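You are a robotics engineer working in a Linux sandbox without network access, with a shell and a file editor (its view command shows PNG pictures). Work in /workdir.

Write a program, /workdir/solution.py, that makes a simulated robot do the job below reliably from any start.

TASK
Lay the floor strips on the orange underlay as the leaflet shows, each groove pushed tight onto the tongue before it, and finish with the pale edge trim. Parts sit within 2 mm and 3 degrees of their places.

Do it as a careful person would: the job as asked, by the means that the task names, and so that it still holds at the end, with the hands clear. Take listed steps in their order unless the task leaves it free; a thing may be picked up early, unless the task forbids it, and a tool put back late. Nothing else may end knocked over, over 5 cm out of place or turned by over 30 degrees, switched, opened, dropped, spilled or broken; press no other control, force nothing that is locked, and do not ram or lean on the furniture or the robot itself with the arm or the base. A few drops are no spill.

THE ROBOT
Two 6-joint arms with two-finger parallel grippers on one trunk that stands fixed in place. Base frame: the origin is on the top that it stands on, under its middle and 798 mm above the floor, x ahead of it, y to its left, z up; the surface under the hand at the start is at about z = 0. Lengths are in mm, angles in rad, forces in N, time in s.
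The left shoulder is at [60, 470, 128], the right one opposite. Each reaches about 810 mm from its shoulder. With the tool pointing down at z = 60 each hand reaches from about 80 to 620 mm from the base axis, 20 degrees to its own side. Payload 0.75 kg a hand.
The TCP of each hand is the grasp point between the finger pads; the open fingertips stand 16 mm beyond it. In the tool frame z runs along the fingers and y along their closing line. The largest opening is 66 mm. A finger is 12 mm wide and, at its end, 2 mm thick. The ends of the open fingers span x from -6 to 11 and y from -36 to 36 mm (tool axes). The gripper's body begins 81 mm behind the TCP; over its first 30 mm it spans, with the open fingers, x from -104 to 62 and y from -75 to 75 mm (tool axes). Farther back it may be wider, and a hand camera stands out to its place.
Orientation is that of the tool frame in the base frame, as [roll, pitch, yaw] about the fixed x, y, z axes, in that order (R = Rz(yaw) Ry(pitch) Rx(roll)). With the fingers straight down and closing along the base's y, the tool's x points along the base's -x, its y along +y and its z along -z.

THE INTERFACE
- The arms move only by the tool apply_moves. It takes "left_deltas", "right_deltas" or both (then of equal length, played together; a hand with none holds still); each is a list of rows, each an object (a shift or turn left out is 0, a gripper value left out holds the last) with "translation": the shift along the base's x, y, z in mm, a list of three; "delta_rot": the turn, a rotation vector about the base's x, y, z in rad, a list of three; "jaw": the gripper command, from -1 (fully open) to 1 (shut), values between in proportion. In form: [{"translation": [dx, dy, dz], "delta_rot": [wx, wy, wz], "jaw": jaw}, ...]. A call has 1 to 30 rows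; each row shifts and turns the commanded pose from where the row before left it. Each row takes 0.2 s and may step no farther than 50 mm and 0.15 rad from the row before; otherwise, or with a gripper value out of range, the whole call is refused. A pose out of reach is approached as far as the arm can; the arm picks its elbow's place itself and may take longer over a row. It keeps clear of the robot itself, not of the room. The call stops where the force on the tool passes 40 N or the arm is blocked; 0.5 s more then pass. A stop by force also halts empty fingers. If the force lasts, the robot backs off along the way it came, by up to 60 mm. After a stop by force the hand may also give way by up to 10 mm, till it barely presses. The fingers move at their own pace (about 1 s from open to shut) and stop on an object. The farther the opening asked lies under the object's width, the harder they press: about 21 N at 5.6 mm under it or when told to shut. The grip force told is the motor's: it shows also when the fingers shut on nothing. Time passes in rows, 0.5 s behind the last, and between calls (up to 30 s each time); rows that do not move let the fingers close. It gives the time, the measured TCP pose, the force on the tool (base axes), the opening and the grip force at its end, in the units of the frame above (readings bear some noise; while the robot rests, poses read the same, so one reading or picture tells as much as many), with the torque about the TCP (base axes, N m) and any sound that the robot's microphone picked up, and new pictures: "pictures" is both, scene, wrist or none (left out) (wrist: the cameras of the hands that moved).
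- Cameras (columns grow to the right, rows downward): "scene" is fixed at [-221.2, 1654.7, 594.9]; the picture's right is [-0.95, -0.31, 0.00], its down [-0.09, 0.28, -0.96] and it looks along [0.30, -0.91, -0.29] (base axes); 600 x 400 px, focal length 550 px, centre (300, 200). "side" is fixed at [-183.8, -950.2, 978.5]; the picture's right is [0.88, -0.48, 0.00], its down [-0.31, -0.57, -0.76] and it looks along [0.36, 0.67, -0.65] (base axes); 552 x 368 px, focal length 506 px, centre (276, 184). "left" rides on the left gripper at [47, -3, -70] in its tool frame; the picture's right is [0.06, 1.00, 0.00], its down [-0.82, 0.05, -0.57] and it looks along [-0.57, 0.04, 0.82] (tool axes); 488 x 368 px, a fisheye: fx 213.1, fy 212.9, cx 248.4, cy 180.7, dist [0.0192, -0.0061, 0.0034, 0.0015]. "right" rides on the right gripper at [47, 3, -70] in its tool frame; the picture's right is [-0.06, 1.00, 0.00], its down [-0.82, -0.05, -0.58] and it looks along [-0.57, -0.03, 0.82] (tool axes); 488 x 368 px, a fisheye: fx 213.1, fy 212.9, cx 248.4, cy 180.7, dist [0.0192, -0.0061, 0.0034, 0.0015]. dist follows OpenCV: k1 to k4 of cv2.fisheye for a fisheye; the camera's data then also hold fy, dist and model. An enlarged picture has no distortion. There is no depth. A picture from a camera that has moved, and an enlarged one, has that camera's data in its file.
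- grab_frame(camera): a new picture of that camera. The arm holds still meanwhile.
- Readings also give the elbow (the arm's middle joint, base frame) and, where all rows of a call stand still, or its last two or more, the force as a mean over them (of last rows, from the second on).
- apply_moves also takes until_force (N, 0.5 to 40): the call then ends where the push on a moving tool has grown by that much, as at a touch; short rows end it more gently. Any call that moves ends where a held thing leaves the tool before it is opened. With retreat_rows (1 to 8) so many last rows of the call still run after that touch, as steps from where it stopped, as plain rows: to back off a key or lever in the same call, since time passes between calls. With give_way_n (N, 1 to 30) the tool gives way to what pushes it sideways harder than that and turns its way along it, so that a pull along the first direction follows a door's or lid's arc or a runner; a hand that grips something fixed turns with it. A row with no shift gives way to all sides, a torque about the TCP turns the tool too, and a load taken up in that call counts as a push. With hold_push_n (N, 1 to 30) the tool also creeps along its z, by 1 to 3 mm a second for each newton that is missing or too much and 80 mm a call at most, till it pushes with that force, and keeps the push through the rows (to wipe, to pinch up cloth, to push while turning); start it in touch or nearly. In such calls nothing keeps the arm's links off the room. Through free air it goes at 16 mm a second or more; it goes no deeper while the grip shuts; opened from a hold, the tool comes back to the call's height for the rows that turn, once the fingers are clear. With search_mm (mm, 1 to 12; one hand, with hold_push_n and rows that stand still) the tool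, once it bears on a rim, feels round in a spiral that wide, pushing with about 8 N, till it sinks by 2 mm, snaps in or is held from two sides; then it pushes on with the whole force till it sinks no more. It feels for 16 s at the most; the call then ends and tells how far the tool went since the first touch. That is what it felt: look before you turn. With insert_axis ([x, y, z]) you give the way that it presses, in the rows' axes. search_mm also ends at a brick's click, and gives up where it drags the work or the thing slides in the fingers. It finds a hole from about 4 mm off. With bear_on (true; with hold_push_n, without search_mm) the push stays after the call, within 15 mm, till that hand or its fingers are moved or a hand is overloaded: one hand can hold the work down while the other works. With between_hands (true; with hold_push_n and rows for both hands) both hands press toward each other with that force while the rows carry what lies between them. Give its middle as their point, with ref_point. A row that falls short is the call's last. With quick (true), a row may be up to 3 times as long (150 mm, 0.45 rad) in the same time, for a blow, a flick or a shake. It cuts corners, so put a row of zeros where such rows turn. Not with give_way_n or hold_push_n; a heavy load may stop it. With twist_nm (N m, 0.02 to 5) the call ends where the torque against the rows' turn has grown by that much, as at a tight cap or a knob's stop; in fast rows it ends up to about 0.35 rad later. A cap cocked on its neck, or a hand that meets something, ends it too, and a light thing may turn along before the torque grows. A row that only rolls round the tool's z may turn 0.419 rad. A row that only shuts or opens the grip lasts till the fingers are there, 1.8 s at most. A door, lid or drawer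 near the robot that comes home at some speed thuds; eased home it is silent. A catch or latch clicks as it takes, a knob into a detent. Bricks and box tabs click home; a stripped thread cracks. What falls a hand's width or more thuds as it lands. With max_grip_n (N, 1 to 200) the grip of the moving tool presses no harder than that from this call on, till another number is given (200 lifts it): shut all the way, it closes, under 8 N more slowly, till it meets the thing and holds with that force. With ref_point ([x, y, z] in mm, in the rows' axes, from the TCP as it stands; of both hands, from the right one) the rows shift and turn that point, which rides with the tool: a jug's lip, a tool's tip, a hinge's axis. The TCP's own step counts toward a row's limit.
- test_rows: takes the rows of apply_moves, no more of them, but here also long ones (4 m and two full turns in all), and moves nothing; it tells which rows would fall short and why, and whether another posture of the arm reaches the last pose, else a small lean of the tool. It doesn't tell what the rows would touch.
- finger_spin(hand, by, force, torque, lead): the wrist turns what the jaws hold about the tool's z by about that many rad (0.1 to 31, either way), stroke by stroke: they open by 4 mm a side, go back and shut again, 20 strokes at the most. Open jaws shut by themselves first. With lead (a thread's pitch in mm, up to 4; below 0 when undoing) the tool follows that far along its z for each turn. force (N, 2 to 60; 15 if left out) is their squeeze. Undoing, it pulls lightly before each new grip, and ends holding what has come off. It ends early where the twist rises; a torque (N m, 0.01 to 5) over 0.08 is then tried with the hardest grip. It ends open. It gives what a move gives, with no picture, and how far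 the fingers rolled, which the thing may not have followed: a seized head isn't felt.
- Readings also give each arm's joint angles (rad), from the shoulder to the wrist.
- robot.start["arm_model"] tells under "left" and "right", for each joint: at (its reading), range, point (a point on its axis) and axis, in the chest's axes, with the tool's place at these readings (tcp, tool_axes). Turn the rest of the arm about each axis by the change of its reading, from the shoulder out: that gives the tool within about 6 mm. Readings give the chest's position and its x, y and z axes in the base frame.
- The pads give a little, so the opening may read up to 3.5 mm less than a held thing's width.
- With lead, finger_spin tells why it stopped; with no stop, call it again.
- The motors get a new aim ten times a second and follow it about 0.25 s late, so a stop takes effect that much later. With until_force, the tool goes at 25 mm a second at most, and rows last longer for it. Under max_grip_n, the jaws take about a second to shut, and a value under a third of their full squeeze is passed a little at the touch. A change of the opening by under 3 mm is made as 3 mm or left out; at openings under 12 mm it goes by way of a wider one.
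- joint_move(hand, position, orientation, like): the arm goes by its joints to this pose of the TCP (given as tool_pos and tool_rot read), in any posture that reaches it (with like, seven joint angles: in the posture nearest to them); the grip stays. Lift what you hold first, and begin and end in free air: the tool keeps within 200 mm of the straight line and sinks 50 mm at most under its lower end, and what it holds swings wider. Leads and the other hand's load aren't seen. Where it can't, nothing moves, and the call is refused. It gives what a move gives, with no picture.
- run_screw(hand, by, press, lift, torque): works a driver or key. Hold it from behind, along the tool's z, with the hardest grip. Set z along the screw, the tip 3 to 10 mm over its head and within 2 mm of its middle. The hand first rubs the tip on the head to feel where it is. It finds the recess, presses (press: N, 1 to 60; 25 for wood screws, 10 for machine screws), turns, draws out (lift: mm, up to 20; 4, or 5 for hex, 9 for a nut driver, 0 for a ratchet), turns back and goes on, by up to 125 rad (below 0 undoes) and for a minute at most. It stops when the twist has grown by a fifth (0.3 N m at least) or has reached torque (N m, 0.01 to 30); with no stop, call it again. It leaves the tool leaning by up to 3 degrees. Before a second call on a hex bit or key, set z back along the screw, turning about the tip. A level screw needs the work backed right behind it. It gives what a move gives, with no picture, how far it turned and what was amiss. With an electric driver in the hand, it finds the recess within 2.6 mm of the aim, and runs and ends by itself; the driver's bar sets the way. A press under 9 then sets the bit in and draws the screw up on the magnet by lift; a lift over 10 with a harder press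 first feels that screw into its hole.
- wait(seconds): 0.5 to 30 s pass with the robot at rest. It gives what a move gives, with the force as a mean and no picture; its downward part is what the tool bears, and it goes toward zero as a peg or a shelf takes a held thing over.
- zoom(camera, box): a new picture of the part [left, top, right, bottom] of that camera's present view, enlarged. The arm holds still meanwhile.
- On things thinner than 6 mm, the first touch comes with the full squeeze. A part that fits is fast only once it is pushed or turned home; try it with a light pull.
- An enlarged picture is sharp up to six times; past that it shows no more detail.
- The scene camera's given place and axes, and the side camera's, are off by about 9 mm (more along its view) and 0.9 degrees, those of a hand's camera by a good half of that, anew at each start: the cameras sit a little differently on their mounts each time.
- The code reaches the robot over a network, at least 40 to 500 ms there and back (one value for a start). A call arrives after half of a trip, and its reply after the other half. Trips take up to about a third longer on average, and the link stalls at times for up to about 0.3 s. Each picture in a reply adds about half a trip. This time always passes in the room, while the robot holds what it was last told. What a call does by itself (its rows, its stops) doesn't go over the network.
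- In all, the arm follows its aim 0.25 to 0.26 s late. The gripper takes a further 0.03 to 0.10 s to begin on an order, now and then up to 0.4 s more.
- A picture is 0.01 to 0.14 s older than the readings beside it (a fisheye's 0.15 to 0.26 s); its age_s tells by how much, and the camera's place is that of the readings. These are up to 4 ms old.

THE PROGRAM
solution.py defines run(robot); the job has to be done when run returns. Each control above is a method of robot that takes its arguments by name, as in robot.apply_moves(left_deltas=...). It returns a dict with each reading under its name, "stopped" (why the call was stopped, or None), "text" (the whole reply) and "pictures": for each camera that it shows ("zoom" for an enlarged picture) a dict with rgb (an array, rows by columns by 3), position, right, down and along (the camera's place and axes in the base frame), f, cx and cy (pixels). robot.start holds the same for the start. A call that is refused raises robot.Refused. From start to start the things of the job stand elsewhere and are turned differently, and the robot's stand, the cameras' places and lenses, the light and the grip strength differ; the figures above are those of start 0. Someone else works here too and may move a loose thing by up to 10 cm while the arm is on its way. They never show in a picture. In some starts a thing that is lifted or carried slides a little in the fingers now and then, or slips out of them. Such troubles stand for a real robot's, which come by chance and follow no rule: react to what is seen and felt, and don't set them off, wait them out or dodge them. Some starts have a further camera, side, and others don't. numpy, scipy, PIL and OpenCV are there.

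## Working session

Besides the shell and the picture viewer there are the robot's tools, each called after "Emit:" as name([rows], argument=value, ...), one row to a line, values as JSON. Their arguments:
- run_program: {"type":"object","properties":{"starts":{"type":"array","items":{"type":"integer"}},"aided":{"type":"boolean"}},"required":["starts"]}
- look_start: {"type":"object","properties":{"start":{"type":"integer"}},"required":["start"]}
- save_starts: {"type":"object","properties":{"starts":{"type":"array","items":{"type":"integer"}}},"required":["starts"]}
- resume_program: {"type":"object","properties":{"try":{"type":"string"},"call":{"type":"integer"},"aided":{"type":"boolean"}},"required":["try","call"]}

Start 0 reads:
t: 0.0
left_tool_pos: [318.0, 156.1, 230.1]
left_tool_rot: [3.133, -0.009, 3.14]
left_wrist_force: [0.7, 1.5, -0.7]
left_wrist_torque: [0.02, -0.04, 0.01]
left_opening: 66.0
left_finger_force: 0.0
left_joint angles: [0.881, 0.169, 0.0, 1.346, 0.002, 1.639, 0.88]
left_elbow: [129.8, 386.0, 414.0]
right_tool_pos: [341.6, -93.6, 229.1]
right_tool_rot: [-3.129, -0.008, -3.14]
right_wrist_force: [0.6, 1.1, -0.8]
right_wrist_torque: [-0.01, 0.02, 0.03]
right_opening: 66.0
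right_finger_force: 0.0
right_joint angles: [0.929, 0.424, 0.0, 0.974, 0.0, 1.759, 0.927]
right_elbow: [165.9, -327.9, 377.0]
chest position: [-0.0, -0.1, 128.1]
chest axes: [[1.0, -0.0002, 0.0], [0.0002, 1.0, 0.0], [0.0, 0.0, 1.0]]
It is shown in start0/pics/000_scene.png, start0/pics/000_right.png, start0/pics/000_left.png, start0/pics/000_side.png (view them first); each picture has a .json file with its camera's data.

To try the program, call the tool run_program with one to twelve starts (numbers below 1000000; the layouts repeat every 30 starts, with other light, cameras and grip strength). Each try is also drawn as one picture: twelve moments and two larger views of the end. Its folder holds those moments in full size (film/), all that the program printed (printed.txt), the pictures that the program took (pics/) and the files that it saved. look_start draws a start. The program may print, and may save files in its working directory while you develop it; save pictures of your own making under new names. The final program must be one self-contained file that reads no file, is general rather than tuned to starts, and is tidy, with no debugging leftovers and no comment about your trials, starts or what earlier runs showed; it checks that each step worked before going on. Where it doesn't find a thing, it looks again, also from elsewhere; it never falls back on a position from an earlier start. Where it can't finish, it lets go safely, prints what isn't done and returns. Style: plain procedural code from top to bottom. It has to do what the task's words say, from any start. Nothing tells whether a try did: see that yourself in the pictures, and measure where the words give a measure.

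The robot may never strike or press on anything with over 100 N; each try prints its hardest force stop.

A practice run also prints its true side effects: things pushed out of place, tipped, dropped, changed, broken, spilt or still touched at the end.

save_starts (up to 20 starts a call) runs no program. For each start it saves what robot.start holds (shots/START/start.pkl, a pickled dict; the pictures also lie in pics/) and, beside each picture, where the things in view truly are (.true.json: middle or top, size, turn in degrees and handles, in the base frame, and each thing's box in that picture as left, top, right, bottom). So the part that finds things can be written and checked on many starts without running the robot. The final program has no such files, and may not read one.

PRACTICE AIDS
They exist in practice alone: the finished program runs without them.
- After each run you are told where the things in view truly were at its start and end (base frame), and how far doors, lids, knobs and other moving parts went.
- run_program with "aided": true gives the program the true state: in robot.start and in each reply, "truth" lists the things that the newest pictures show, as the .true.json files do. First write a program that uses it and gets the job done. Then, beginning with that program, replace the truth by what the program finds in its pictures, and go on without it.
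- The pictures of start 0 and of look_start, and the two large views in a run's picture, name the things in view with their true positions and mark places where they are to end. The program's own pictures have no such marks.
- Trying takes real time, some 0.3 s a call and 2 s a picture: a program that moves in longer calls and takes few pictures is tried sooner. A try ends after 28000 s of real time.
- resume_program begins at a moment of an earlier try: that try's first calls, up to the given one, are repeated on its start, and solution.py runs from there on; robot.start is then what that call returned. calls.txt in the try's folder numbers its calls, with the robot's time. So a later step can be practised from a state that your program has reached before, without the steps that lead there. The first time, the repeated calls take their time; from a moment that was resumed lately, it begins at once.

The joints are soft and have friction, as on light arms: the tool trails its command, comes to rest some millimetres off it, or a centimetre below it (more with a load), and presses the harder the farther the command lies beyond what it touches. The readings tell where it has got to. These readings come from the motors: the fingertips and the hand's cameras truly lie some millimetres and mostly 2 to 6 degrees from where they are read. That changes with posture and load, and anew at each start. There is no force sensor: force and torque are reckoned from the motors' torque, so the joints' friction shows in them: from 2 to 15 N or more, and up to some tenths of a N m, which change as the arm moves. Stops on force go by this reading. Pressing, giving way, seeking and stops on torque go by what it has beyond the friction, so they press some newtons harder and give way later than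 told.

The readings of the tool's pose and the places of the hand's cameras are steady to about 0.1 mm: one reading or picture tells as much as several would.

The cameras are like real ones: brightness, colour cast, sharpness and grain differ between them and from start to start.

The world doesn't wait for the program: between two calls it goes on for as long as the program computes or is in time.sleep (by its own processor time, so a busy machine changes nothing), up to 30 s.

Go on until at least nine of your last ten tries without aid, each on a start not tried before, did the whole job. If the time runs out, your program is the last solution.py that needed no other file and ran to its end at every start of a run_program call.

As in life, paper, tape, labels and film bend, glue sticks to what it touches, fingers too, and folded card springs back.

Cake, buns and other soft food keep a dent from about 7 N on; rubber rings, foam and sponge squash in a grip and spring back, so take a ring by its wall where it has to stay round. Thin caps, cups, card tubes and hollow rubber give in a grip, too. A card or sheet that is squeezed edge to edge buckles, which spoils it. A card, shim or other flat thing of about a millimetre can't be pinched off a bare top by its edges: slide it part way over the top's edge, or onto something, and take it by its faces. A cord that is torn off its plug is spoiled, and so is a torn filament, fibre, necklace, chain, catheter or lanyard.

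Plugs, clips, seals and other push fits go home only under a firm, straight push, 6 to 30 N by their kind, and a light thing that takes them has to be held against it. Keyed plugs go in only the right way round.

```bash
cd /workdir && ls -laR . | head -50 && cat start0/pics/*.json
```

```text
.:
total 16
drwxr-xr-x  4 agent agent 4096 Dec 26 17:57 .
drwxr-xr-x 22 root  root  4096 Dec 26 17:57 ..
drwxr-xr-x  2 agent agent 4096 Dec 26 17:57 pics
drwxr-xr-x  3 agent agent 4096 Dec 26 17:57 start0

./pics:
total 8
drwxr-xr-x 2 agent agent 4096 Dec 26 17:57 .
drwxr-xr-x 4 agent agent 4096 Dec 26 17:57 ..

./start0:
total 12
drwxr-xr-x 3 agent agent 4096 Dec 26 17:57 .
drwxr-xr-x 4 agent agent 4096 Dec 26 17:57 ..
drwxr-xr-x 2 agent agent 4096 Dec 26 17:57 pics

./start0/pics:
total 1232
drwxr-xr-x 2 agent agent   4096 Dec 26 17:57 .
drwxr-xr-x 3 agent agent   4096 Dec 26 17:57 ..
-rw-r--r-- 1 agent agent    271 Jan  1  1970 000_left.json
-rw-r--r-- 1 agent agent 251286 Jan  1  1970 000_left.png
-rw-r--r-- 1 agent agent    272 Jan  1  1970 000_right.json
-rw-r--r-- 1 agent agent 285110 Jan  1  1970 000_right.png
-rw-r--r-- 1 agent agent    198 Jan  1  1970 000_scene.json
-rw-r--r-- 1 agent agent 363047 Jan  1  1970 000_scene.png
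-rw-r--r-- 1 agent agent    196 Jan  1  1970 000_side.json
-rw-r--r-- 1 agent agent 329509 Jan  1  1970 000_side.png
{"position": [271.7, 153.0, 301.4], "right": [-0.0578, 0.9983, 0.0099], "down": [0.8221, 0.0419, 0.5678], "along": [0.5663, 0.0409, -0.8231], "f": 213.1, "cx": 248.4, "cy": 180.7, "fy": 212.9, "dist": [0.0192, -0.0061, 0.0034, 0.0015], "model": "fisheye", "age_s": 0.176}{"position": [295.0, -90.1, 299.2], "right": [0.0595, 0.9981, -0.012], "down": [0.8215, -0.0421, 0.5686], "along": [0.5671, -0.0437, -0.8225], "f": 213.1, "cx": 248.4, "cy": 180.7, "fy": 212.9, "dist": [0.0192, -0.0061, 0.0034, 0.0015], "model": "fisheye", "age_s": 0.235}{"position": [-221.2, 1654.7, 594.9], "right": [-0.9502, -0.3118, 0.0], "down": [-0.0919, 0.2802, -0.9555], "along": [0.2979, -0.9079, -0.2949], "f": 549.5, "cx": 300.0, "cy": 200.0, "age_s": 0.015}{"position": [-183.8, -950.2, 978.5], "right": [0.8784, -0.478, 0.0], "down": [-0.3103, -0.5702, -0.7606], "along": [0.3636, 0.6681, -0.6492], "f": 505.5, "cx": 276.0, "cy": 184.0, "age_s": 0.035}
```

View /workdir/start0/pics/000_scene.png

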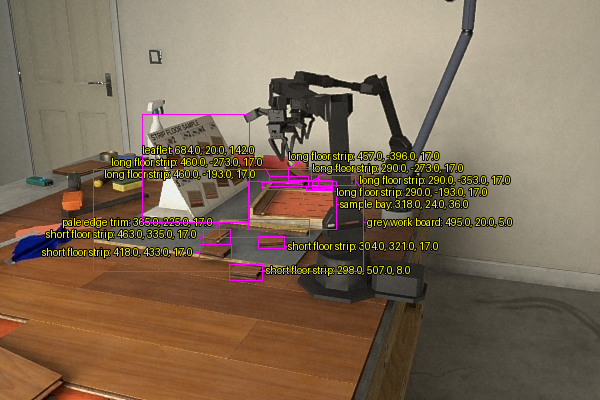

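View /workdir/start0/pics/000_right.png

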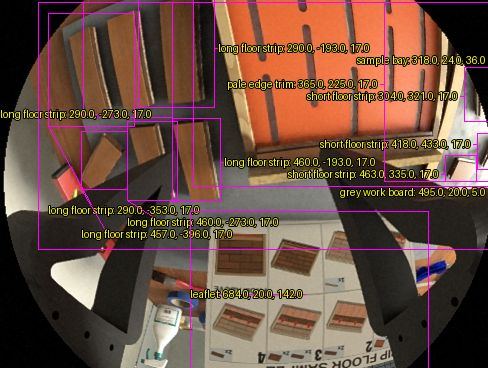

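View /workdir/start0/pics/000_left.png

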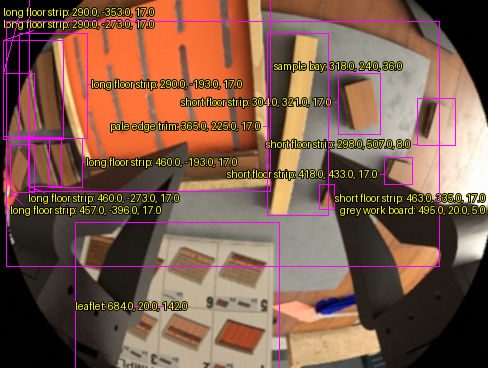

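View /workdir/start0/pics/000_side.png

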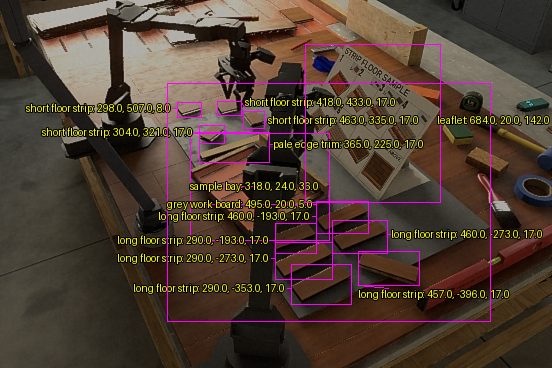

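Emit:
save_starts(starts=[0,1,2,3,4,5,6,7,8,9,10,11,12,13,14,15,16,17,18,19])

```text
shots/0: start.pkl, pics/000_scene.true.json, pics/000_right.true.json, pics/000_left.true.json, pics/000_side.true.json
shots/1: start.pkl, pics/000_scene.true.json, pics/000_right.true.json, pics/000_left.true.json, pics/000_side.true.json
shots/2: start.pkl, pics/000_scene.true.json, pics/000_right.true.json, pics/000_left.true.json, pics/000_side.true.json
shots/3: start.pkl, pics/000_scene.true.json, pics/000_right.true.json, pics/000_left.true.json, pics/000_side.true.json
shots/4: start.pkl, pics/000_scene.true.json, pics/000_right.true.json, pics/000_left.true.json, pics/000_side.true.json
shots/5: start.pkl, pics/000_scene.true.json, pics/000_right.true.json, pics/000_left.true.json, pics/000_side.true.json
shots/6: start.pkl, pics/000_scene.true.json, pics/000_right.true.json, pics/000_left.true.json, pics/000_side.true.json
shots/7: start.pkl, pics/000_scene.true.json, pics/000_right.true.json, pics/000_left.true.json, pics/000_side.true.json
shots/8: start.pkl, pics/000_scene.true.json, pics/000_right.true.json, pics/000_left.true.json, pics/000_side.true.json
shots/9: start.pkl, pics/000_scene.true.json, pics/000_right.true.json, pics/000_left.true.json, pics/000_side.true.json
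shots/10: start.pkl, pics/000_scene.true.json, pics/000_right.true.json, pics/000_left.true.json, pics/000_side.true.json
shots/11: start.pkl, pics/000_scene.true.json, pics/000_right.true.json, pics/000_left.true.json, pics/000_side.true.json
shots/12: start.pkl, pics/000_scene.true.json, pics/000_right.true.json, pics/000_left.true.json, pics/000_side.true.json
shots/13: start.pkl, pics/000_scene.true.json, pics/000_right.true.json, pics/000_left.true.json, pics/000_side.true.json
shots/14: start.pkl, pics/000_scene.true.json, pics/000_right.true.json, pics/000_left.true.json, pics/000_side.true.json
shots/15: start.pkl, pics/000_scene.true.json, pics/000_right.true.json, pics/000_left.true.json, pics/000_side.true.json
shots/16: start.pkl, pics/000_scene.true.json, pics/000_right.true.json, pics/000_left.true.json, pics/000_side.true.json
shots/17: start.pkl, pics/000_scene.true.json, pics/000_right.true.json, pics/000_left.true.json, pics/000_side.true.json
shots/18: start.pkl, pics/000_scene.true.json, pics/000_right.true.json, pics/000_left.true.json, pics/000_side.true.json
shots/19: start.pkl, pics/000_scene.true.json, pics/000_right.true.json, pics/000_left.true.json, pics/000_side.true.json
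```

Emit:
look_start(start=1)

```text
t: 0.0
left_tool_pos: [320.7, 150.5, 230.6]
left_tool_rot: [3.133, -0.007, 3.14]
left_wrist_force: [0.0, -1.0, 0.7]
left_wrist_torque: [-0.01, -0.05, 0.02]
left_opening: 65.9
left_finger_force: 0.0
left_joint angles: [0.887, 0.19, 0.0, 1.318, 0.0, 1.646, 0.885]
left_elbow: [133.1, 381.0, 411.0]
right_tool_pos: [319.0, -153.8, 230.4]
right_tool_rot: [-3.133, -0.007, -3.14]
right_wrist_force: [1.0, 0.4, 0.0]
right_wrist_torque: [0.0, -0.04, 0.0]
right_opening: 65.9
right_finger_force: 0.1
right_joint angles: [0.885, 0.176, 0.0, 1.337, 0.002, 1.641, 0.881]
right_elbow: [130.9, -384.2, 413.0]
chest position: [-0.1, -0.0, 127.9]
chest axes: [[1.0, -0.0002, 0.0], [0.0002, 1.0, 0.0], [0.0, 0.0, 1.0]]
pictures: runs/002_start1/pics/000_scene.png, runs/002_start1/pics/000_right.png, runs/002_start1/pics/000_left.png, runs/002_start1/pics/000_side.png
```

```bash
cd /workdir && ls -R shots/0 runs; cat shots/0/pics/000_side.true.json; echo; python3 -c "
import pickle
d=pickle.load(open('shots/0/start.pkl','rb'))
for k,v in d.items():
    if k=='pictures':
        for c,p in v.items(): print(c,{a:(b if a!='rgb' else b.shape) for a,b in p.items()})
    else: print(k,v)
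"; nproc; free -g; python3 -V; pip list 2>/dev/null
```

```text
runs:
002_start1

runs/002_start1:
pics

runs/002_start1/pics:
000_left.json
000_left.png
000_right.json
000_right.png
000_scene.json
000_scene.png
000_side.json
000_side.png

shots/0:
pics
start.pkl

shots/0/pics:
000_left.json
000_left.png
000_left.true.json
000_right.json
000_right.png
000_right.true.json
000_scene.json
000_scene.png
000_scene.true.json
000_side.json
000_side.png
000_side.true.json
{"time_s": 0.0, "things": [{"name": "sample bay", "centre": [318.0, 24.0, 36.0], "size": [312.0, 265.0, 53.0], "yaw": -82.0, "tilt": 0, "foot_top_z": [9.0, 62.0], "box": [190, 133, 329, 240]}, {"name": "long floor strip", "centre": [290.0, -193.0, 17.0], "size": [50.0, 140.0, 15.0], "yaw": -92.0, "tilt": 0, "foot_top_z": [9.0, 24.0], "box": [275, 223, 316, 253]}, {"name": "long floor strip", "centre": [290.0, -273.0, 17.0], "size": [50.0, 140.0, 15.0], "yaw": -89.0, "tilt": 0, "foot_top_z": [9.0, 24.0], "box": [275, 242, 332, 279]}, {"name": "short floor strip", "centre": [298.0, 507.0, 8.0], "size": [50.0, 70.0, 15.0], "yaw": 92.0, "tilt": 0, "foot_top_z": [0.0, 15.0], "box": [177, 102, 201, 117]}, {"name": "long floor strip", "centre": [290.0, -353.0, 17.0], "size": [50.0, 140.0, 15.0], "yaw": -89.0, "tilt": 0, "foot_top_z": [9.0, 24.0], "box": [291, 264, 351, 304]}, {"name": "short floor strip", "centre": [304.0, 321.0, 17.0], "size": [50.0, 70.0, 15.0], "yaw": 117.0, "tilt": 0, "foot_top_z": [9.0, 24.0], "box": [199, 125, 224, 143]}, {"name": "long floor strip", "centre": [460.0, -193.0, 17.0], "size": [50.0, 140.0, 15.0], "yaw": -89.0, "tilt": 0, "foot_top_z": [9.0, 24.0], "box": [316, 201, 368, 233]}, {"name": "long floor strip", "centre": [460.0, -273.0, 17.0], "size": [50.0, 140.0, 15.0], "yaw": -92.0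, "tilt": 0, "foot_top_z": [9.0, 24.0], "box": [332, 220, 387, 253]}, {"name": "short floor strip", "centre": [463.0, 335.0, 17.0], "size": [50.0, 70.0, 15.0], "yaw": -3.0, "tilt": 0, "foot_top_z": [9.0, 24.0], "box": [243, 111, 264, 128]}, {"name": "long floor strip", "centre": [457.0, -396.0, 17.0], "size": [50.0, 140.0, 15.0], "yaw": 38.0, "tilt": 0, "foot_top_z": [9.0, 24.0], "box": [358, 251, 419, 285]}, {"name": "short floor strip", "centre": [418.0, 433.0, 17.0], "size": [50.0, 70.0, 15.0], "yaw": 87.0, "tilt": 0, "foot_top_z": [9.0, 24.0], "box": [217, 101, 241, 115]}, {"name": "pale edge trim", "centre": [365.0, 225.0, 17.0], "size": [28.0, 280.0, 15.0], "yaw": -90.0, "tilt": 0, "foot_top_z": [9.0, 24.0], "box": [199, 132, 269, 162]}, {"name": "grey work board", "centre": [495.0, 20.0, 5.0], "size": [860.0, 600.0, 9.0], "yaw": -90.0, "tilt": 0, "foot_top_z": [0.0, 9.0], "box": [167, 83, 490, 321]}, {"name": "leaflet", "centre": [684.0, 20.0, 142.0], "size": [420.0, 193.0, 265.0], "yaw": -90.0, "tilt": 0, "foot_top_z": [9.0, 274.0], "box": [305, 44, 440, 202]}]}
stopped None
text t: 0.0
left_tool_pos: [318.0, 156.1, 230.1]
left_tool_rot: [3.133, -0.009, 3.14]
left_wrist_force: [0.7, 1.5, -0.7]
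left_wrist_torque: [0.02, -0.04, 0.01]
left_opening: 66.0
left_finger_force: 0.0
left_joint angles: [0.881, 0.169, 0.0, 1.346, 0.002, 1.639, 0.88]
left_elbow: [129.8, 386.0, 414.0]
right_tool_pos: [341.6, -93.6, 229.1]
right_tool_rot: [-3.129, -0.008, -3.14]
right_wrist_force: [0.6, 1.1, -0.8]
right_wrist_torque: [-0.01, 0.02, 0.03]
right_opening: 66.0
right_finger_force: 0.0
right_joint angles: [0.929, 0.424, 0.0, 0.974, 0.0, 1.759, 0.927]
right_elbow: [165.9, -327.9, 377.0]
chest position: [-0.0, -0.1, 128.1]
chest axes: [[1.0, -0.0002, 0.0], [0.0002, 1.0, 0.0], [0.0, 0.0, 1.0]]
t 0.0
left_tool_pos [318.0, 156.1, 230.1]
left_tool_rot [3.133, -0.009, 3.14]
left_wrist_force [0.7, 1.5, -0.7]
left_wrist_torque [0.02, -0.04, 0.01]
left_opening 66.0
left_finger_force 0.0
left_joint angles [0.881, 0.169, 0.0, 1.346, 0.002, 1.639, 0.88]
left_elbow [129.8, 386.0, 414.0]
right_tool_pos [341.6, -93.6, 229.1]
right_tool_rot [-3.129, -0.008, -3.14]
right_wrist_force [0.6, 1.1, -0.8]
right_wrist_torque [-0.01, 0.02, 0.03]
right_opening 66.0
right_finger_force 0.0
right_joint angles [0.929, 0.424, 0.0, 0.974, 0.0, 1.759, 0.927]
right_elbow [165.9, -327.9, 377.0]
chest position [-0.0, -0.1, 128.1]
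chest axes [[1.0, -0.0002, 0.0], [0.0002, 1.0, 0.0], [0.0, 0.0, 1.0]]
scene {'position': array([-221.2, 1654.7,  594.9]), 'right': array([-0.9502, -0.3118,  0.    ]), 'down': array([-0.0919,  0.2802, -0.9555]), 'along': array([ 0.2979, -0.9079, -0.2949]), 'f': 549.5, 'cx': 300.0, 'cy': 200.0, 'age_s': 0.015, 'rgb': (400, 600, 3)}
right {'position': array([295. , -90.1, 299.2]), 'right': array([ 0.0595,  0.9981, -0.012 ]), 'down': array([ 0.8215, -0.0421,  0.5686]), 'along': array([ 0.5671, -0.0437, -0.8225]), 'f': 213.1, 'cx': 248.4, 'cy': 180.7, 'fy': 212.9, 'dist': array([ 0.0192, -0.0061,  0.0034,  0.0015]), 'model': 'fisheye', 'age_s': 0.235, 'rgb': (368, 488, 3)}
left {'position': array([271.7, 153. , 301.4]), 'right': array([-0.0578,  0.9983,  0.0099]), 'down': array([0.8221, 0.0419, 0.5678]), 'along': array([ 0.5663,  0.0409, -0.8231]), 'f': 213.1, 'cx': 248.4, 'cy': 180.7, 'fy': 212.9, 'dist': array([ 0.0192, -0.0061,  0.0034,  0.0015]), 'model': 'fisheye', 'age_s': 0.176, 'rgb': (368, 488, 3)}
side {'position': array([-183.8, -950.2,  978.5]), 'right': array([ 0.8784, -0.478 ,  0.    ]), 'down': array([-0.3103, -0.5702, -0.7606]), 'along': array([ 0.3636,  0.6681, -0.6492]), 'f': 505.5, 'cx': 276.0, 'cy': 184.0, 'age_s': 0.035, 'rgb': (368, 552, 3)}
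arm_model {'left': {'at': [0.88191, 0.16982, 0.0, 1.34635, 0.00209, 1.63904, 0.88052], 'range': [[-3.05433, 3.05433], [-1.81514, 1.22173], [0.0, 0.0], [0.03491, 3.10669], [-3.05433, 3.05433], [-1.8326, 2.19911], [-3.05433, 3.05433]], 'point': [[60.0, 470.0, -48.0], [60.0, 470.0, 0.0], [60.0, 470.0, 0.0], [129.5, 385.6, 285.7], [256.5, 231.4, 296.6], [319.9, 154.3, 302.1], [318.9, 155.3, 197.3]], 'axis': [[0.0, 0.0, -1.0], [0.772, 0.6356, 0.0], [0.0, 0.0, 0.0], [0.772, 0.6356, 0.0], [-0.6347, 0.7708, -0.0547], [0.7721, 0.6355, -0.0021], [0.0103, -0.0092, 0.9999]], 'slides': [False, False, False, False, False, False, False], 'tcp': [318.0, 156.1, 102.3], 'tool_axes': [[-1.0, 0.0008, 0.0095], [0.0009, 1.0, 0.0092], [-0.0095, 0.0092, -0.9999]]}, 'right': {'at': [0.92869, 0.42359, 0.0, 0.97354, 0.00017, 1.75947, 0.92625], 'range': [[-3.05433, 3.05433], [-1.81514, 1.22173], [0.0, 0.0], [0.03491, 3.10669], [-3.05433, 3.05433], [-1.8326, 2.19911], [-3.05433, 3.05433]], 'point': [[60.0, -470.0, -48.0], [60.0, -470.0, 0.0], [60.0, -470.0, 0.0], [166.4, -327.8, 249.0], [284.3, -170.0, 283.6], [343.3, -91.1, 300.9], [342.4, -92.4, 196.2]], 'axis': [[0.0, 0.0, 1.0], [-0.8008, 0.5989, 0.0], [0.0, 0.0, 0.0], [-0.8008, 0.5989, 0.0], [0.5899, 0.7888, 0.1728], [-0.8008, 0.5989, 0.0002], [-0.0091, -0.0119, -0.9999]], 'slides': [False, False, False, False, False, False, False], 'tcp': [341.6, -93.5, 101.2], 'tool_axes': [[-1.0, -0.0017, 0.0083], [-0.0018, 0.9999, -0.0119], [-0.0083, -0.0119, -0.9999]]}}
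2
               total        used        free      shared  buff/cache   available
Mem:               3           0           3           0           0           3
Swap:              0           0           0
Python 3.13.15
```

View /workdir/runs/002_start1/pics/000_side.png

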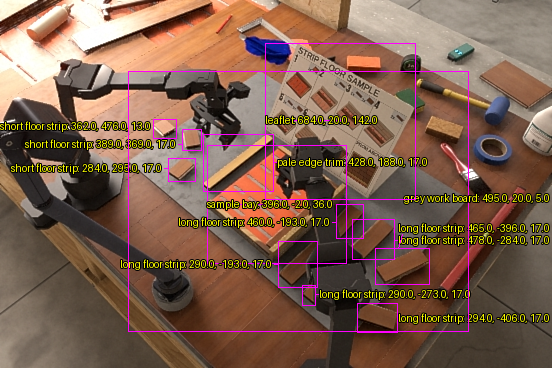

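Emit:
save_starts(starts=[20,21,22,23,24,25,26,27,28,29])

```text
shots/20: start.pkl, pics/000_scene.true.json, pics/000_right.true.json, pics/000_left.true.json, pics/000_side.true.json
shots/21: start.pkl, pics/000_scene.true.json, pics/000_right.true.json, pics/000_left.true.json, pics/000_side.true.json
shots/22: start.pkl, pics/000_scene.true.json, pics/000_right.true.json, pics/000_left.true.json, pics/000_side.true.json
shots/23: start.pkl, pics/000_scene.true.json, pics/000_right.true.json, pics/000_left.true.json, pics/000_side.true.json
shots/24: start.pkl, pics/000_scene.true.json, pics/000_right.true.json, pics/000_left.true.json, pics/000_side.true.json
shots/25: start.pkl, pics/000_scene.true.json, pics/000_right.true.json, pics/000_left.true.json, pics/000_side.true.json
shots/26: start.pkl, pics/000_scene.true.json, pics/000_right.true.json, pics/000_left.true.json, pics/000_side.true.json
shots/27: start.pkl, pics/000_scene.true.json, pics/000_right.true.json, pics/000_left.true.json, pics/000_side.true.json
shots/28: start.pkl, pics/000_scene.true.json, pics/000_right.true.json, pics/000_left.true.json, pics/000_side.true.json
shots/29: start.pkl, pics/000_scene.true.json, pics/000_right.true.json, pics/000_left.true.json, pics/000_side.true.json
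```

```bash
cd /workdir && python3 -c "
import json,glob,pickle
for s in range(30):
    T={}
    for f in glob.glob(f'shots/{s}/pics/*.true.json'):
        for t in json.load(open(f))['things']:
            T[(t['name'],tuple(t['centre']))]=t
    d=pickle.load(open(f'shots/{s}/start.pkl','rb'))
    print('---',s,list(d['pictures']),d['left_tool_pos'],d['right_tool_pos'], d['chest position'])
    out=''
    for k in sorted(T):
        t=T[k]
        out+=' %s(%d,%d,%d y%d%s)'%(t['name'][:2],*t['centre'],t['yaw'],' t%s'%t['tilt'] if t['tilt'] else '')
        if t['name'][:2] in('sa','pa'): out+=str(t['size'])
    print(out)
"
```

```text
--- 0 ['scene', 'right', 'left', 'side'] [318.0, 156.1, 230.1] [341.6, -93.6, 229.1] [-0.0, -0.1, 128.1]
 gr(495,20,5 y-90) le(684,20,142 y-90) lo(290,-353,17 y-89) lo(290,-273,17 y-89) lo(290,-193,17 y-92) lo(457,-396,17 y38) lo(460,-273,17 y-92) lo(460,-193,17 y-89) pa(365,225,17 y-90)[28.0, 280.0, 15.0] sa(318,24,36 y-82)[312.0, 265.0, 53.0] sh(298,507,8 y92) sh(304,321,17 y117) sh(418,433,17 y87) sh(463,335,17 y-3)
--- 1 ['scene', 'right', 'left', 'side'] [320.7, 150.5, 230.6] [319.0, -153.8, 230.4] [-0.1, -0.0, 127.9]
 gr(495,20,5 y-90) le(684,20,142 y-90) lo(290,-273,17 y-89) lo(290,-193,17 y-92) lo(294,-406,17 y-157) lo(460,-193,17 y-89) lo(465,-396,17 y69) lo(478,-284,17 y-92) pa(428,188,17 y-90)[28.0, 280.0, 15.0] sa(396,-2,36 y179)[312.0, 265.0, 53.0] sh(284,295,17 y96) sh(362,476,13 y-8 t8) sh(389,369,17 y-34) sh(515,324,17 y-173)
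--- 2 ['scene', 'right', 'left', 'side'] [345.2, 81.8, 255.1] [342.9, -240.1, 230.7] [-0.1, 0.1, 128.1]
 gr(495,-30,5 y-90) le(684,-30,142 y-90) lo(279,-462,16 y5 t7) lo(290,-323,17 y-89) lo(290,-243,17 y-92) lo(460,-323,17 y-92) lo(460,-243,17 y-89) lo(528,-472,14 y-97 t12) pa(365,175,17 y-90)[28.0, 280.0, 15.0] sa(351,-30,36 y-90)[312.0, 265.0, 53.0] sh(285,391,17 y-38) sh(326,257,17 y56) sh(446,424,13 y105 t9) sh(470,248,17 y-70)
--- 3 ['scene', 'right', 'left', 'side'] [347.4, 70.5, 227.9] [345.3, -236.2, 230.2] [-0.1, -0.1, 127.9]
 gr(495,-80,5 y-90) le(684,-80,142 y-90) lo(285,-470,17 y-116) lo(290,-373,17 y-89) lo(290,-293,17 y-92) lo(436,-482,17 y180) lo(460,-293,17 y-89) lo(503,-367,17 y85) pa(365,125,17 y-90)[28.0, 280.0, 15.0] sa(351,-80,36 y-90)[312.0, 265.0, 53.0] sh(295,207,17 y-92) sh(298,315,17 y-113) sh(430,313,17 y151) sh(476,205,17 y122)
--- 4 ['scene', 'right', 'left', 'side'] [340.1, 99.1, 229.3] [325.6, -138.4, 230.8] [-0.1, 0.1, 127.8]
 gr(495,-30,5 y-90) le(684,-30,142 y-90) lo(290,-323,17 y-89) lo(290,-243,17 y-92) lo(292,-463,16 y171 t7) lo(460,-323,17 y-92) lo(460,-243,17 y-89) lo(485,-470,15 y47 t7) pa(365,175,17 y-90)[28.0, 280.0, 15.0] sa(375,-10,36 y-5)[312.0, 265.0, 53.0] sh(295,257,17 y-92) sh(371,434,9 y116 t3) sh(478,392,17 y-27) sh(493,243,17 y58)
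--- 5 ['scene', 'right', 'left', 'side'] [316.6, 159.3, 231.3] [324.6, -141.7, 230.4] [0.1, 0.1, 127.9]
 gr(495,-30,5 y-90) le(684,-30,142 y-90) lo(285,-462,16 y147 t7) lo(290,-323,17 y-89) lo(290,-243,17 y-92) lo(460,-323,17 y-92) lo(486,-425,17 y100) lo(511,-203,17 y-9) pa(503,280,17 y5)[28.0, 280.0, 15.0] sa(312,46,36 y-83)[312.0, 265.0, 53.0] sh(319,287,17 y-88) sh(335,414,14 y106 t11) sh(405,257,17 y-89) sh(405,337,17 y-89)
--- 6 ['scene', 'right', 'left', 'side'] [323.1, 145.8, 280.4] [324.2, -142.9, 229.1] [0.1, -0.1, 128.0]
 gr(495,-30,5 y-90) le(684,-30,142 y-90) lo(290,-323,17 y-89) lo(290,-243,17 y-92) lo(344,-427,17 y48) lo(460,-323,17 y-92) lo(460,-243,17 y-89) lo(482,-460,17 y11) pa(365,175,17 y-90)[28.0, 280.0, 15.0] sa(350,-30,36 y-90)[312.0, 265.0, 53.0] sh(295,257,17 y-92) sh(345,429,12 y-80 t12) sh(465,391,17 y-161) sh(500,256,17 y116)
--- 7 ['scene', 'right', 'left', 'side'] [339.6, 100.6, 228.2] [319.4, -153.3, 229.8] [0.1, 0.0, 128.0]
 gr(495,-30,5 y-90) le(684,-30,142 y-90) lo(290,-323,17 y-89) lo(290,-243,17 y-92) lo(330,-454,17 y1) lo(455,-447,17 y-155) lo(460,-323,17 y-92) lo(460,-243,17 y-89) pa(281,226,17 y83)[28.0, 280.0, 15.0] sa(350,-30,36 y-90)[312.0, 265.0, 53.0] sh(284,429,13 y-142 t8) sh(293,312,17 y-95) sh(431,469,8 y-48) sh(470,263,17 y167)
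--- 8 ['scene', 'right', 'left', 'side'] [335.1, 114.9, 229.6] [329.5, -131.1, 260.5] [0.2, 0.0, 128.1]
 gr(495,-30,5 y-90) le(684,-30,142 y-90) lo(286,-454,17 y152) lo(290,-323,17 y-89) lo(290,-243,17 y-92) lo(460,-323,17 y-92) lo(460,-243,17 y-89) lo(516,-456,17 y-138) pa(365,175,17 y-90)[28.0, 280.0, 15.0] sa(285,-24,36 y-5)[312.0, 265.0, 53.0] sh(295,257,17 y-92) sh(337,416,13 y-100 t13) sh(436,252,17 y176) sh(519,245,17 y-136)
--- 9 ['scene', 'right', 'left', 'side'] [336.6, 111.2, 230.0] [347.7, -232.7, 231.1] [-0.0, 0.0, 128.1]
 gr(495,-30,5 y-90) le(684,-30,142 y-90) lo(290,-403,17 y-89) lo(290,-323,17 y-89) lo(290,-243,17 y-92) lo(453,-462,16 y-113 t10) lo(460,-243,17 y-89) lo(558,-354,17 y99) pa(365,175,17 y-90)[28.0, 280.0, 15.0] sa(293,-58,36 y-179)[312.0, 265.0, 53.0] sh(325,421,13 y79 t10) sh(395,264,17 y-137) sh(424,397,17 y24) sh(496,256,17 y41)
--- 10 ['scene', 'right', 'left', 'side'] [349.9, 55.3, 229.5] [309.7, -172.2, 290.1] [0.1, -0.1, 128.0]
 gr(495,-80,5 y-90) le(684,-80,142 y-90) lo(288,-257,17 y81) lo(290,-373,17 y-89) lo(306,-502,17 y-45) lo(460,-453,17 y-92) lo(460,-373,17 y-92) lo(460,-293,17 y-89) pa(365,125,17 y-90)[28.0, 280.0, 15.0] sa(307,-58,36 y-6)[312.0, 265.0, 53.0] sh(295,231,17 y-54) sh(316,360,15 y36 t10) sh(415,383,12 y-146 t7) sh(497,259,17 y22)
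--- 11 ['scene', 'right', 'left', 'side'] [343.0, 90.8, 229.8] [319.6, -151.3, 229.9] [0.1, -0.0, 128.0]
 gr(495,-30,5 y-90) le(684,-30,142 y-90) lo(290,-323,17 y-89) lo(290,-243,17 y-92) lo(335,-462,16 y-162 t7) lo(460,-323,17 y-92) lo(460,-243,17 y-89) lo(478,-419,17 y99) pa(365,175,17 y-90)[28.0, 280.0, 15.0] sa(291,-37,36 y4)[312.0, 265.0, 53.0] sh(295,282,17 y-92) sh(322,414,13 y-101 t13) sh(435,423,13 y-172 t9) sh(468,288,17 y150)
--- 12 ['scene', 'right', 'left', 'side'] [326.6, 138.2, 229.0] [330.6, -126.8, 229.0] [0.2, 0.0, 128.1]
 gr(495,20,5 y-90) le(684,20,142 y-90) lo(272,-425,15 y128 t7) lo(290,-273,17 y-89) lo(290,-193,17 y-92) lo(460,-273,17 y-92) lo(460,-193,17 y-89) lo(483,-394,17 y89) pa(321,217,17 y88)[28.0, 280.0, 15.0] sa(351,20,36 y-90)[312.0, 265.0, 53.0] sh(295,307,17 y-92) sh(306,427,17 y-1) sh(444,461,15 y132 t10) sh(507,329,17 y10)
--- 13 ['scene', 'right', 'left', 'side'] [337.3, 108.3, 228.5] [299.8, -188.0, 292.7] [0.0, 0.0, 128.0]
 gr(495,-30,5 y-90) le(684,-30,142 y-90) lo(290,-403,17 y-89) lo(290,-323,17 y-89) lo(290,-243,17 y-92) lo(460,-323,17 y-92) lo(460,-243,17 y-89) lo(490,-467,15 y68 t10) pa(432,160,17 y-92)[28.0, 280.0, 15.0] sa(350,-30,36 y-90)[312.0, 265.0, 53.0] sh(284,358,17 y118) sh(295,257,17 y-92) sh(405,257,17 y-89) sh(449,353,17 y177)
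--- 14 ['scene', 'right', 'left', 'side'] [339.0, 104.8, 264.8] [314.3, -164.6, 260.7] [0.1, 0.1, 127.9]
 gr(495,-30,5 y-90) le(684,-30,142 y-90) lo(290,-403,17 y-89) lo(290,-323,17 y-89) lo(290,-243,17 y-92) lo(459,-453,17 y40) lo(460,-323,17 y-92) lo(460,-243,17 y-89) pa(365,175,17 y-90)[28.0, 280.0, 15.0] sa(350,-30,36 y-90)[312.0, 265.0, 53.0] sh(313,350,17 y156) sh(335,248,17 y-44) sh(437,253,17 y-15) sh(482,435,12 y-46 t7)
--- 15 ['scene', 'right', 'left', 'side'] [289.8, 9.7, 227.6] [290.0, -203.2, 303.0] [-0.0, 0.1, 128.1]
 gr(495,-130,5 y-90) le(684,-130,142 y-90) lo(284,-571,15 y27 t6) lo(290,-423,17 y-89) lo(290,-343,17 y-92) lo(460,-423,17 y-92) lo(460,-343,17 y-89) lo(491,-528,17 y-72) pa(325,86,17 y-92)[28.0, 280.0, 15.0] sa(350,-130,36 y-90)[312.0, 265.0, 53.0] sh(310,215,17 y-145) sh(316,327,13 y9 t8) sh(490,269,17 y-9) sh(509,161,17 y-41)
--- 16 ['scene', 'right', 'left', 'side'] [335.8, 113.9, 228.6] [328.5, -133.7, 229.6] [-0.0, -0.2, 127.9]
 gr(495,-30,5 y-90) le(684,-30,142 y-90) lo(290,-323,17 y-89) lo(290,-243,17 y-92) lo(303,-472,15 y59 t8) lo(458,-441,17 y-28) lo(460,-323,17 y-92) lo(460,-243,17 y-89) pa(422,218,17 y88)[28.0, 280.0, 15.0] sa(350,-30,36 y-90)[312.0, 265.0, 53.0] sh(292,460,8 y-56) sh(295,337,17 y-92) sh(392,400,17 y-21) sh(502,317,17 y32)
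--- 17 ['scene', 'right', 'left', 'side'] [317.8, 157.0, 230.0] [311.2, -169.1, 229.7] [-0.0, 0.0, 128.0]
 gr(495,-30,5 y-90) le(684,-30,142 y-90) lo(290,-323,17 y-89) lo(290,-243,17 y-92) lo(295,-460,17 y-145) lo(452,-456,17 y-48) lo(460,-323,17 y-92) lo(460,-243,17 y-89) pa(365,175,17 y-90)[28.0, 280.0, 15.0] sa(350,-30,36 y-90)[312.0, 265.0, 53.0] sh(295,318,17 y-75) sh(400,482,8 y-43) sh(435,348,17 y4) sh(520,253,17 y138)
--- 18 ['scene', 'right', 'left', 'side'] [342.0, 94.8, 253.9] [332.8, -254.4, 262.7] [0.2, -0.1, 128.0]
 gr(495,-80,5 y-90) le(684,-80,142 y-90) lo(290,-373,17 y-89) lo(290,-293,17 y-92) lo(296,-522,15 y53 t8) lo(460,-373,17 y-92) lo(460,-293,17 y-89) lo(509,-457,17 y-104) pa(479,352,16 y-176 t4)[28.0, 280.0, 15.0] sa(350,-80,36 y-90)[312.0, 265.0, 53.0] sh(296,257,17 y38) sh(390,131,17 y-116) sh(394,245,17 y-140) sh(514,131,17 y-42)
--- 19 ['scene', 'right', 'left', 'side'] [343.3, 88.0, 228.9] [358.6, -215.4, 229.4] [-0.1, 0.2, 128.0]
 gr(495,-80,5 y-90) le(684,-80,142 y-90) lo(290,-373,17 y-89) lo(290,-293,17 y-92) lo(315,-482,17 y-65) lo(445,-494,17 y-11) lo(460,-373,17 y-92) lo(460,-293,17 y-89) pa(365,125,17 y-90)[28.0, 280.0, 15.0] sa(350,-80,36 y-90)[312.0, 265.0, 53.0] sh(309,377,10 y101 t4) sh(369,204,17 y100) sh(412,433,8 y-94) sh(515,241,17 y75)
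--- 20 ['scene', 'right', 'left', 'side'] [342.3, 93.5, 229.0] [321.3, -149.4, 262.5] [0.1, 0.0, 128.0]
 gr(495,-30,5 y-90) le(684,-30,142 y-90) lo(290,-403,17 y-89) lo(290,-323,17 y-89) lo(307,-233,17 y-89) lo(433,-437,17 y29) lo(460,-323,17 y-92) lo(460,-243,17 y-89) pa(365,175,17 y-90)[28.0, 280.0, 15.0] sa(350,-30,36 y-90)[312.0, 265.0, 53.0] sh(312,441,8 y-180) sh(376,254,17 y6) sh(409,380,17 y-103) sh(471,253,17 y44)
--- 21 ['scene', 'right', 'left', 'side'] [328.8, 133.0, 255.6] [337.8, -106.6, 229.3] [-0.1, -0.1, 128.0]
 gr(495,-30,5 y-90) le(684,-30,142 y-90) lo(290,-323,17 y-89) lo(290,-243,17 y-92) lo(291,-466,16 y-18 t6) lo(460,-323,17 y-92) lo(460,-243,17 y-89) lo(524,-445,17 y-144) pa(402,396,17 y4)[28.0, 280.0, 15.0] sa(350,-30,36 y-90)[312.0, 265.0, 53.0] sh(300,421,13 y-6 t9) sh(482,391,17 y-118) sh(507,265,17 y-128) sh(547,138,17 y-174)
--- 22 ['scene', 'right', 'left', 'side'] [338.0, 108.4, 263.5] [314.7, -163.1, 229.9] [0.0, 0.0, 128.0]
 gr(495,-30,5 y-90) le(684,-30,142 y-90) lo(290,-323,17 y-89) lo(290,-243,17 y-92) lo(317,-424,17 y82) lo(460,-323,17 y-92) lo(460,-243,17 y-89) lo(492,-455,17 y-55) pa(365,175,17 y-90)[28.0, 280.0, 15.0] sa(350,-30,36 y-90)[312.0, 265.0, 53.0] sh(285,424,13 y167 t8) sh(295,257,17 y-92) sh(439,342,17 y168) sh(481,240,17 y-12)
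--- 23 ['scene', 'right', 'left', 'side'] [276.8, 88.0, 275.4] [314.7, -161.7, 230.7] [-0.1, -0.1, 128.1]
 gr(495,-30,5 y-90) le(684,-30,142 y-90) lo(290,-323,17 y-89) lo(290,-243,17 y-92) lo(298,-455,17 y73) lo(460,-323,17 y-92) lo(460,-243,17 y-89) lo(531,-437,17 y128) pa(365,175,17 y-90)[28.0, 280.0, 15.0] sa(376,-21,36 y-171)[312.0, 265.0, 53.0] sh(295,257,17 y-92) sh(309,408,15 y-171 t12) sh(422,303,17 y-180) sh(431,429,13 y-154 t8)
--- 24 ['scene', 'right', 'left', 'side'] [328.0, 134.5, 229.2] [319.6, -153.2, 268.3] [-0.1, 0.0, 128.1]
 gr(495,-30,5 y-90) le(684,-30,142 y-90) lo(290,-323,17 y-89) lo(290,-243,17 y-92) lo(301,-451,17 y61) lo(460,-323,17 y-92) lo(460,-243,17 y-89) lo(483,-407,17 y-81) pa(365,175,17 y-90)[28.0, 280.0, 15.0] sa(350,-30,36 y-90)[312.0, 265.0, 53.0] sh(295,337,17 y-92) sh(343,453,8 y-47) sh(352,253,17 y158) sh(457,386,17 y-75)
--- 25 ['scene', 'right', 'left', 'side'] [345.6, 77.9, 228.5] [364.7, -204.9, 229.5] [0.2, -0.1, 128.2]
 gr(495,-30,5 y-90) le(684,-30,142 y-90) lo(290,-323,17 y-89) lo(290,-243,17 y-92) lo(303,-430,17 y-63) lo(460,-323,17 y-92) lo(460,-243,17 y-89) lo(499,-450,17 y151) pa(365,175,17 y-90)[28.0, 280.0, 15.0] sa(350,-30,36 y-90)[312.0, 265.0, 53.0] sh(306,279,17 y145) sh(322,404,16 y2 t14) sh(399,376,17 y88) sh(505,234,17 y-78)
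--- 26 ['scene', 'right', 'left', 'side'] [343.2, 89.3, 228.4] [311.9, -167.3, 230.3] [0.0, -0.0, 127.9]
 gr(495,-30,5 y-90) le(684,-30,142 y-90) lo(290,-323,17 y-89) lo(290,-243,17 y-92) lo(304,-452,17 y-59) lo(440,-461,16 y174 t7) lo(460,-323,17 y-92) lo(460,-243,17 y-89) pa(286,170,17 y-85)[28.0, 280.0, 15.0] sa(350,-30,36 y-90)[312.0, 265.0, 53.0] sh(355,420,13 y-118 t10) sh(405,257,17 y-89) sh(499,178,17 y-71) sh(509,289,17 y-150)
--- 27 ['scene', 'right', 'left', 'side'] [333.2, 120.3, 230.6] [364.1, -206.6, 230.1] [-0.0, 0.1, 128.0]
 gr(495,-30,5 y-90) le(684,-30,142 y-90) lo(267,-455,17 y36) lo(290,-323,17 y-89) lo(290,-243,17 y-92) lo(460,-323,17 y-92) lo(460,-243,17 y-89) lo(556,-432,17 y-179) pa(365,175,17 y-90)[28.0, 280.0, 15.0] sa(306,-29,36 y165)[312.0, 265.0, 53.0] sh(288,289,17 y-116) sh(351,411,14 y-75 t14) sh(393,259,17 y133) sh(456,352,17 y-108)
--- 28 ['scene', 'right', 'left', 'side'] [342.1, 92.5, 228.1] [355.6, -220.4, 230.3] [-0.1, -0.1, 127.9]
 gr(495,-30,5 y-90) le(684,-30,142 y-90) lo(290,-323,17 y-89) lo(290,-243,17 y-92) lo(298,-471,15 y-150 t6) lo(403,-441,17 y-178) lo(460,-323,17 y-92) lo(460,-243,17 y-89) pa(365,175,17 y-90)[28.0, 280.0, 15.0] sa(351,-30,36 y-90)[312.0, 265.0, 53.0] sh(293,440,8 y-79) sh(295,337,17 y-92) sh(374,234,17 y-87) sh(498,319,17 y-142)
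--- 29 ['scene', 'right', 'left', 'side'] [330.1, 130.0, 261.4] [318.5, -155.0, 229.1] [-0.1, 0.1, 128.2]
 gr(495,-30,5 y-90) le(684,-30,142 y-90) lo(290,-323,17 y-89) lo(290,-243,17 y-92) lo(317,-445,17 y55) lo(460,-323,17 y-92) lo(460,-243,17 y-89) lo(484,-434,17 y151) pa(365,175,17 y-90)[28.0, 280.0, 15.0] sa(350,-30,36 y-90)[312.0, 265.0, 53.0] sh(286,421,13 y112 t9) sh(295,337,17 y-92) sh(346,244,17 y11) sh(453,352,17 y155)
```

```bash
cd /workdir && cat > solution.py <<'EOF'
import numpy as np
from scipy.spatial.transform import Rotation as Rot

def run(robot):
    r = robot.zoom(camera="side", box=[310, 40, 450, 205]); print(r["text"])
    r = robot.zoom(camera="right", box=[200, 215, 400, 368]); print(r["text"])
    r = robot.zoom(camera="left", box=[80, 215, 280, 368]); print(r["text"])
    r = robot.zoom(camera="right", box=[200, 0, 460, 200]); print(r["text"])
    r = robot.zoom(camera="right", box=[50, 0, 230, 140]); print(r["text"])
    # tilt the right hand forward to read the leaflet
    rows=[{"translation":[8,8,6],"delta_rot":[0,-0.08,0]} for _ in range(10)]
    r = robot.apply_moves(right_deltas=rows, pictures="wrist"); print(r["text"])
    r = robot.zoom(camera="right", box=[130, 60, 370, 300]); print(r["text"])
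    r = robot.zoom(camera="right", box=[150, 80, 260, 190]); print(r["text"])
    r = robot.zoom(camera="right", box=[240, 80, 350, 190]); print(r["text"])
    r = robot.zoom(camera="right", box=[150, 160, 260, 270]); print(r["text"])
    r = robot.zoom(camera="right", box=[240, 160, 350, 270]); print(r["text"])
    print({k:(v if k!='pictures' else {c:{a:(b if a!='rgb' else b.shape) for a,b in p.items()} for c,p in v.items()}) for k,v in r.items()})
EOF
```

```text
(no output)
```

Emit:
run_program(starts=[0], aided=true)

```text
start 0: the program ran to its end; ended at 6 s after 11 calls; force stops 0; side effects: none; picture: runs/004_start0/film.png
truly, at the start (base frame, mm): sample bay middle [318.0, 24.0, 36.0], turned -82.0 degrees; long floor strip middle [290.0, -193.0, 17.0], turned -92.0 degrees; long floor strip middle [290.0, -273.0, 17.0], turned -89.0 degrees; short floor strip middle [298.0, 507.0, 8.0], turned 92.0 degrees; long floor strip middle [290.0, -353.0, 17.0], turned -89.0 degrees; short floor strip middle [304.0, 321.0, 17.0], turned 117.0 degrees; long floor strip middle [460.0, -193.0, 17.0], turned -89.0 degrees; long floor strip middle [460.0, -273.0, 17.0], turned -92.0 degrees; short floor strip middle [463.0, 335.0, 17.0], turned -3.0 degrees; long floor strip middle [457.0, -396.0, 17.0], turned 38.0 degrees; short floor strip middle [418.0, 433.0, 17.0], turned 87.0 degrees; pale edge trim middle [365.0, 225.0, 17.0], turned -90.0 degrees; grey work board middle [495.0, 20.0, 5.0], turned -90.0 degrees; leaflet middle [684.0, 20.0, 142.0], turned -90.0 degrees
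truly, at the end (base frame, mm): sample bay middle [318.0, 24.0, 36.0], turned -82.0 degrees; long floor strip middle [290.0, -193.0, 17.0], turned -92.0 degrees; long floor strip middle [290.0, -273.0, 17.0], turned -89.0 degrees; short floor strip middle [298.0, 507.0, 8.0], turned 92.0 degrees; long floor strip middle [290.0, -353.0, 17.0], turned -89.0 degrees; short floor strip middle [304.0, 321.0, 17.0], turned 117.0 degrees; long floor strip middle [460.0, -193.0, 17.0], turned -89.0 degrees; long floor strip middle [460.0, -273.0, 17.0], turned -92.0 degrees; short floor strip middle [463.0, 335.0, 17.0], turned -3.0 degrees; long floor strip middle [457.0, -396.0, 17.0], turned 38.0 degrees; short floor strip middle [418.0, 433.0, 17.0], turned 87.0 degrees; pale edge trim middle [365.0, 225.0, 17.0], turned -90.0 degrees; grey work board middle [495.0, 20.0, 5.0], turned -90.0 degrees; leaflet middle [684.0, 20.0, 142.0], turned -90.0 degrees
y of its own
3.91 times; it has an f, cx and cy of its own
3.88 times; it has an f, cx and cy of its own
{'stopped': None, 'text': '3.88 times; it has an f, cx and cy of its own', '3.88 times; it has an f, cx and cy of its own': '', 'truth': [{'name': 'sample bay', 'centre': [318.0, 24.0, 36.0], 'size': [312.0, 265.0, 53.0], 'yaw': -82.0, 'tilt': 0, 'foot_top_z': [9.0, 62.0]}, {'name': 'long floor strip', 'centre': [290.0, -193.0, 17.0], 'size': [50.0, 140.0, 15.0], 'yaw': -92.0, 'tilt': 0, 'foot_top_z': [9.0, 24.0]}, {'name': 'long floor strip', 'centre': [290.0, -273.0, 17.0], 'size': [50.0, 140.0, 15.0], 'yaw': -89.0, 'tilt': 0, 'foot_top_z': [9.0, 24.0]}, {'name': 'short floor strip', 'centre': [298.0, 507.0, 8.0], 'size': [50.0, 70.0, 15.0], 'yaw': 92.0, 'tilt': 0, 'foot_top_z': [0.0, 15.0]}, {'name': 'long floor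 strip', 'centre': [290.0, -353.0, 17.0], 'size': [50.0, 140.0, 15.0], 'yaw': -89.0, 'tilt': 0, 'foot_top_z': [9.0, 24.0]}, {'name': 'short floor strip', 'centre': [304.0, 321.0, 17.0], 'size': [50.0, 70.0, 15.0], 'yaw': 117.0, 'tilt': 0, 'foot_top_z': [9.0, 24.0]}, {'name': 'long floor strip', 'centre': [460.0, -193.0, 17.0], 'size': [50.0, 140.0, 15.0], 'yaw': -89.0, 'tilt': 0, 'foot_top_z': [9.0, 24.0]}, {'name': 'long floor strip', 'centre': [460.0, -273.0, 17.0], 'size': [50.0, 140.0, 15.0], 'yaw': -92.0, 'tilt': 0, 'foot_top_z': [9.0, 24.0]}, {'name': 'short floor strip', 'centre': [463.0, 335.0, 17.0], 'size': [50.0, 70.0, 15.0], 'yaw': -3.0, 'tilt': 0, 'foot_top_z': [9.0, 24.0]}, {'name': 'long floor strip', 'centre': [457.0, -396.0, 17.0], 'size': [50.0, 140.0, 15.0], 'yaw': 38.0, 'tilt': 0, 'foot_top_z': [9.0, 24.0]}, {'name': 'short floor strip', 'centre': [418.0, 433.0, 17.0], 'size': [50.0, 70.0, 15.0], 'yaw': 87.0, 'tilt': 0, 'foot_top_z': [9.0, 24.0]}, {'name': 'pale edge trim', 'centre': [365.0, 225.0, 17.0], 'size': [28.0, 280.0, 15.0], 'yaw': -90.0, 'tilt': 0, 'foot_top_z': [9.0, 24.0]}, {'name': 'grey work board', 'centre': [495.0, 20.0, 5.0], 'size': [860.0, 600.0, 9.0], 'yaw': -90.0, 'tilt': 0, 'foot_top_z': [0.0, 9.0]}, {'name': 'leaflet', 'centre': [684.0, 20.0, 142.0], 'size': [420.0, 193.0, 265.0], 'yaw': -90.0, 'tilt': 0, 'foot_top_z': [9.0, 274.0]}], 'pictures': {'zoom': {'position': array([338.3, -12.5, 305.7]), 'right': array([0.0357, 0.999 , 0.0288]), 'down': array([ 0.1681, -0.0345,  0.9852]), 'along': array([ 0.9852, -0.0304, -0.1692]), 'f': 827.5, 'cx': 34.3, 'cy': 87.8, 'age_s': 0.233, 'rgb': (488, 488, 3)}}}
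```

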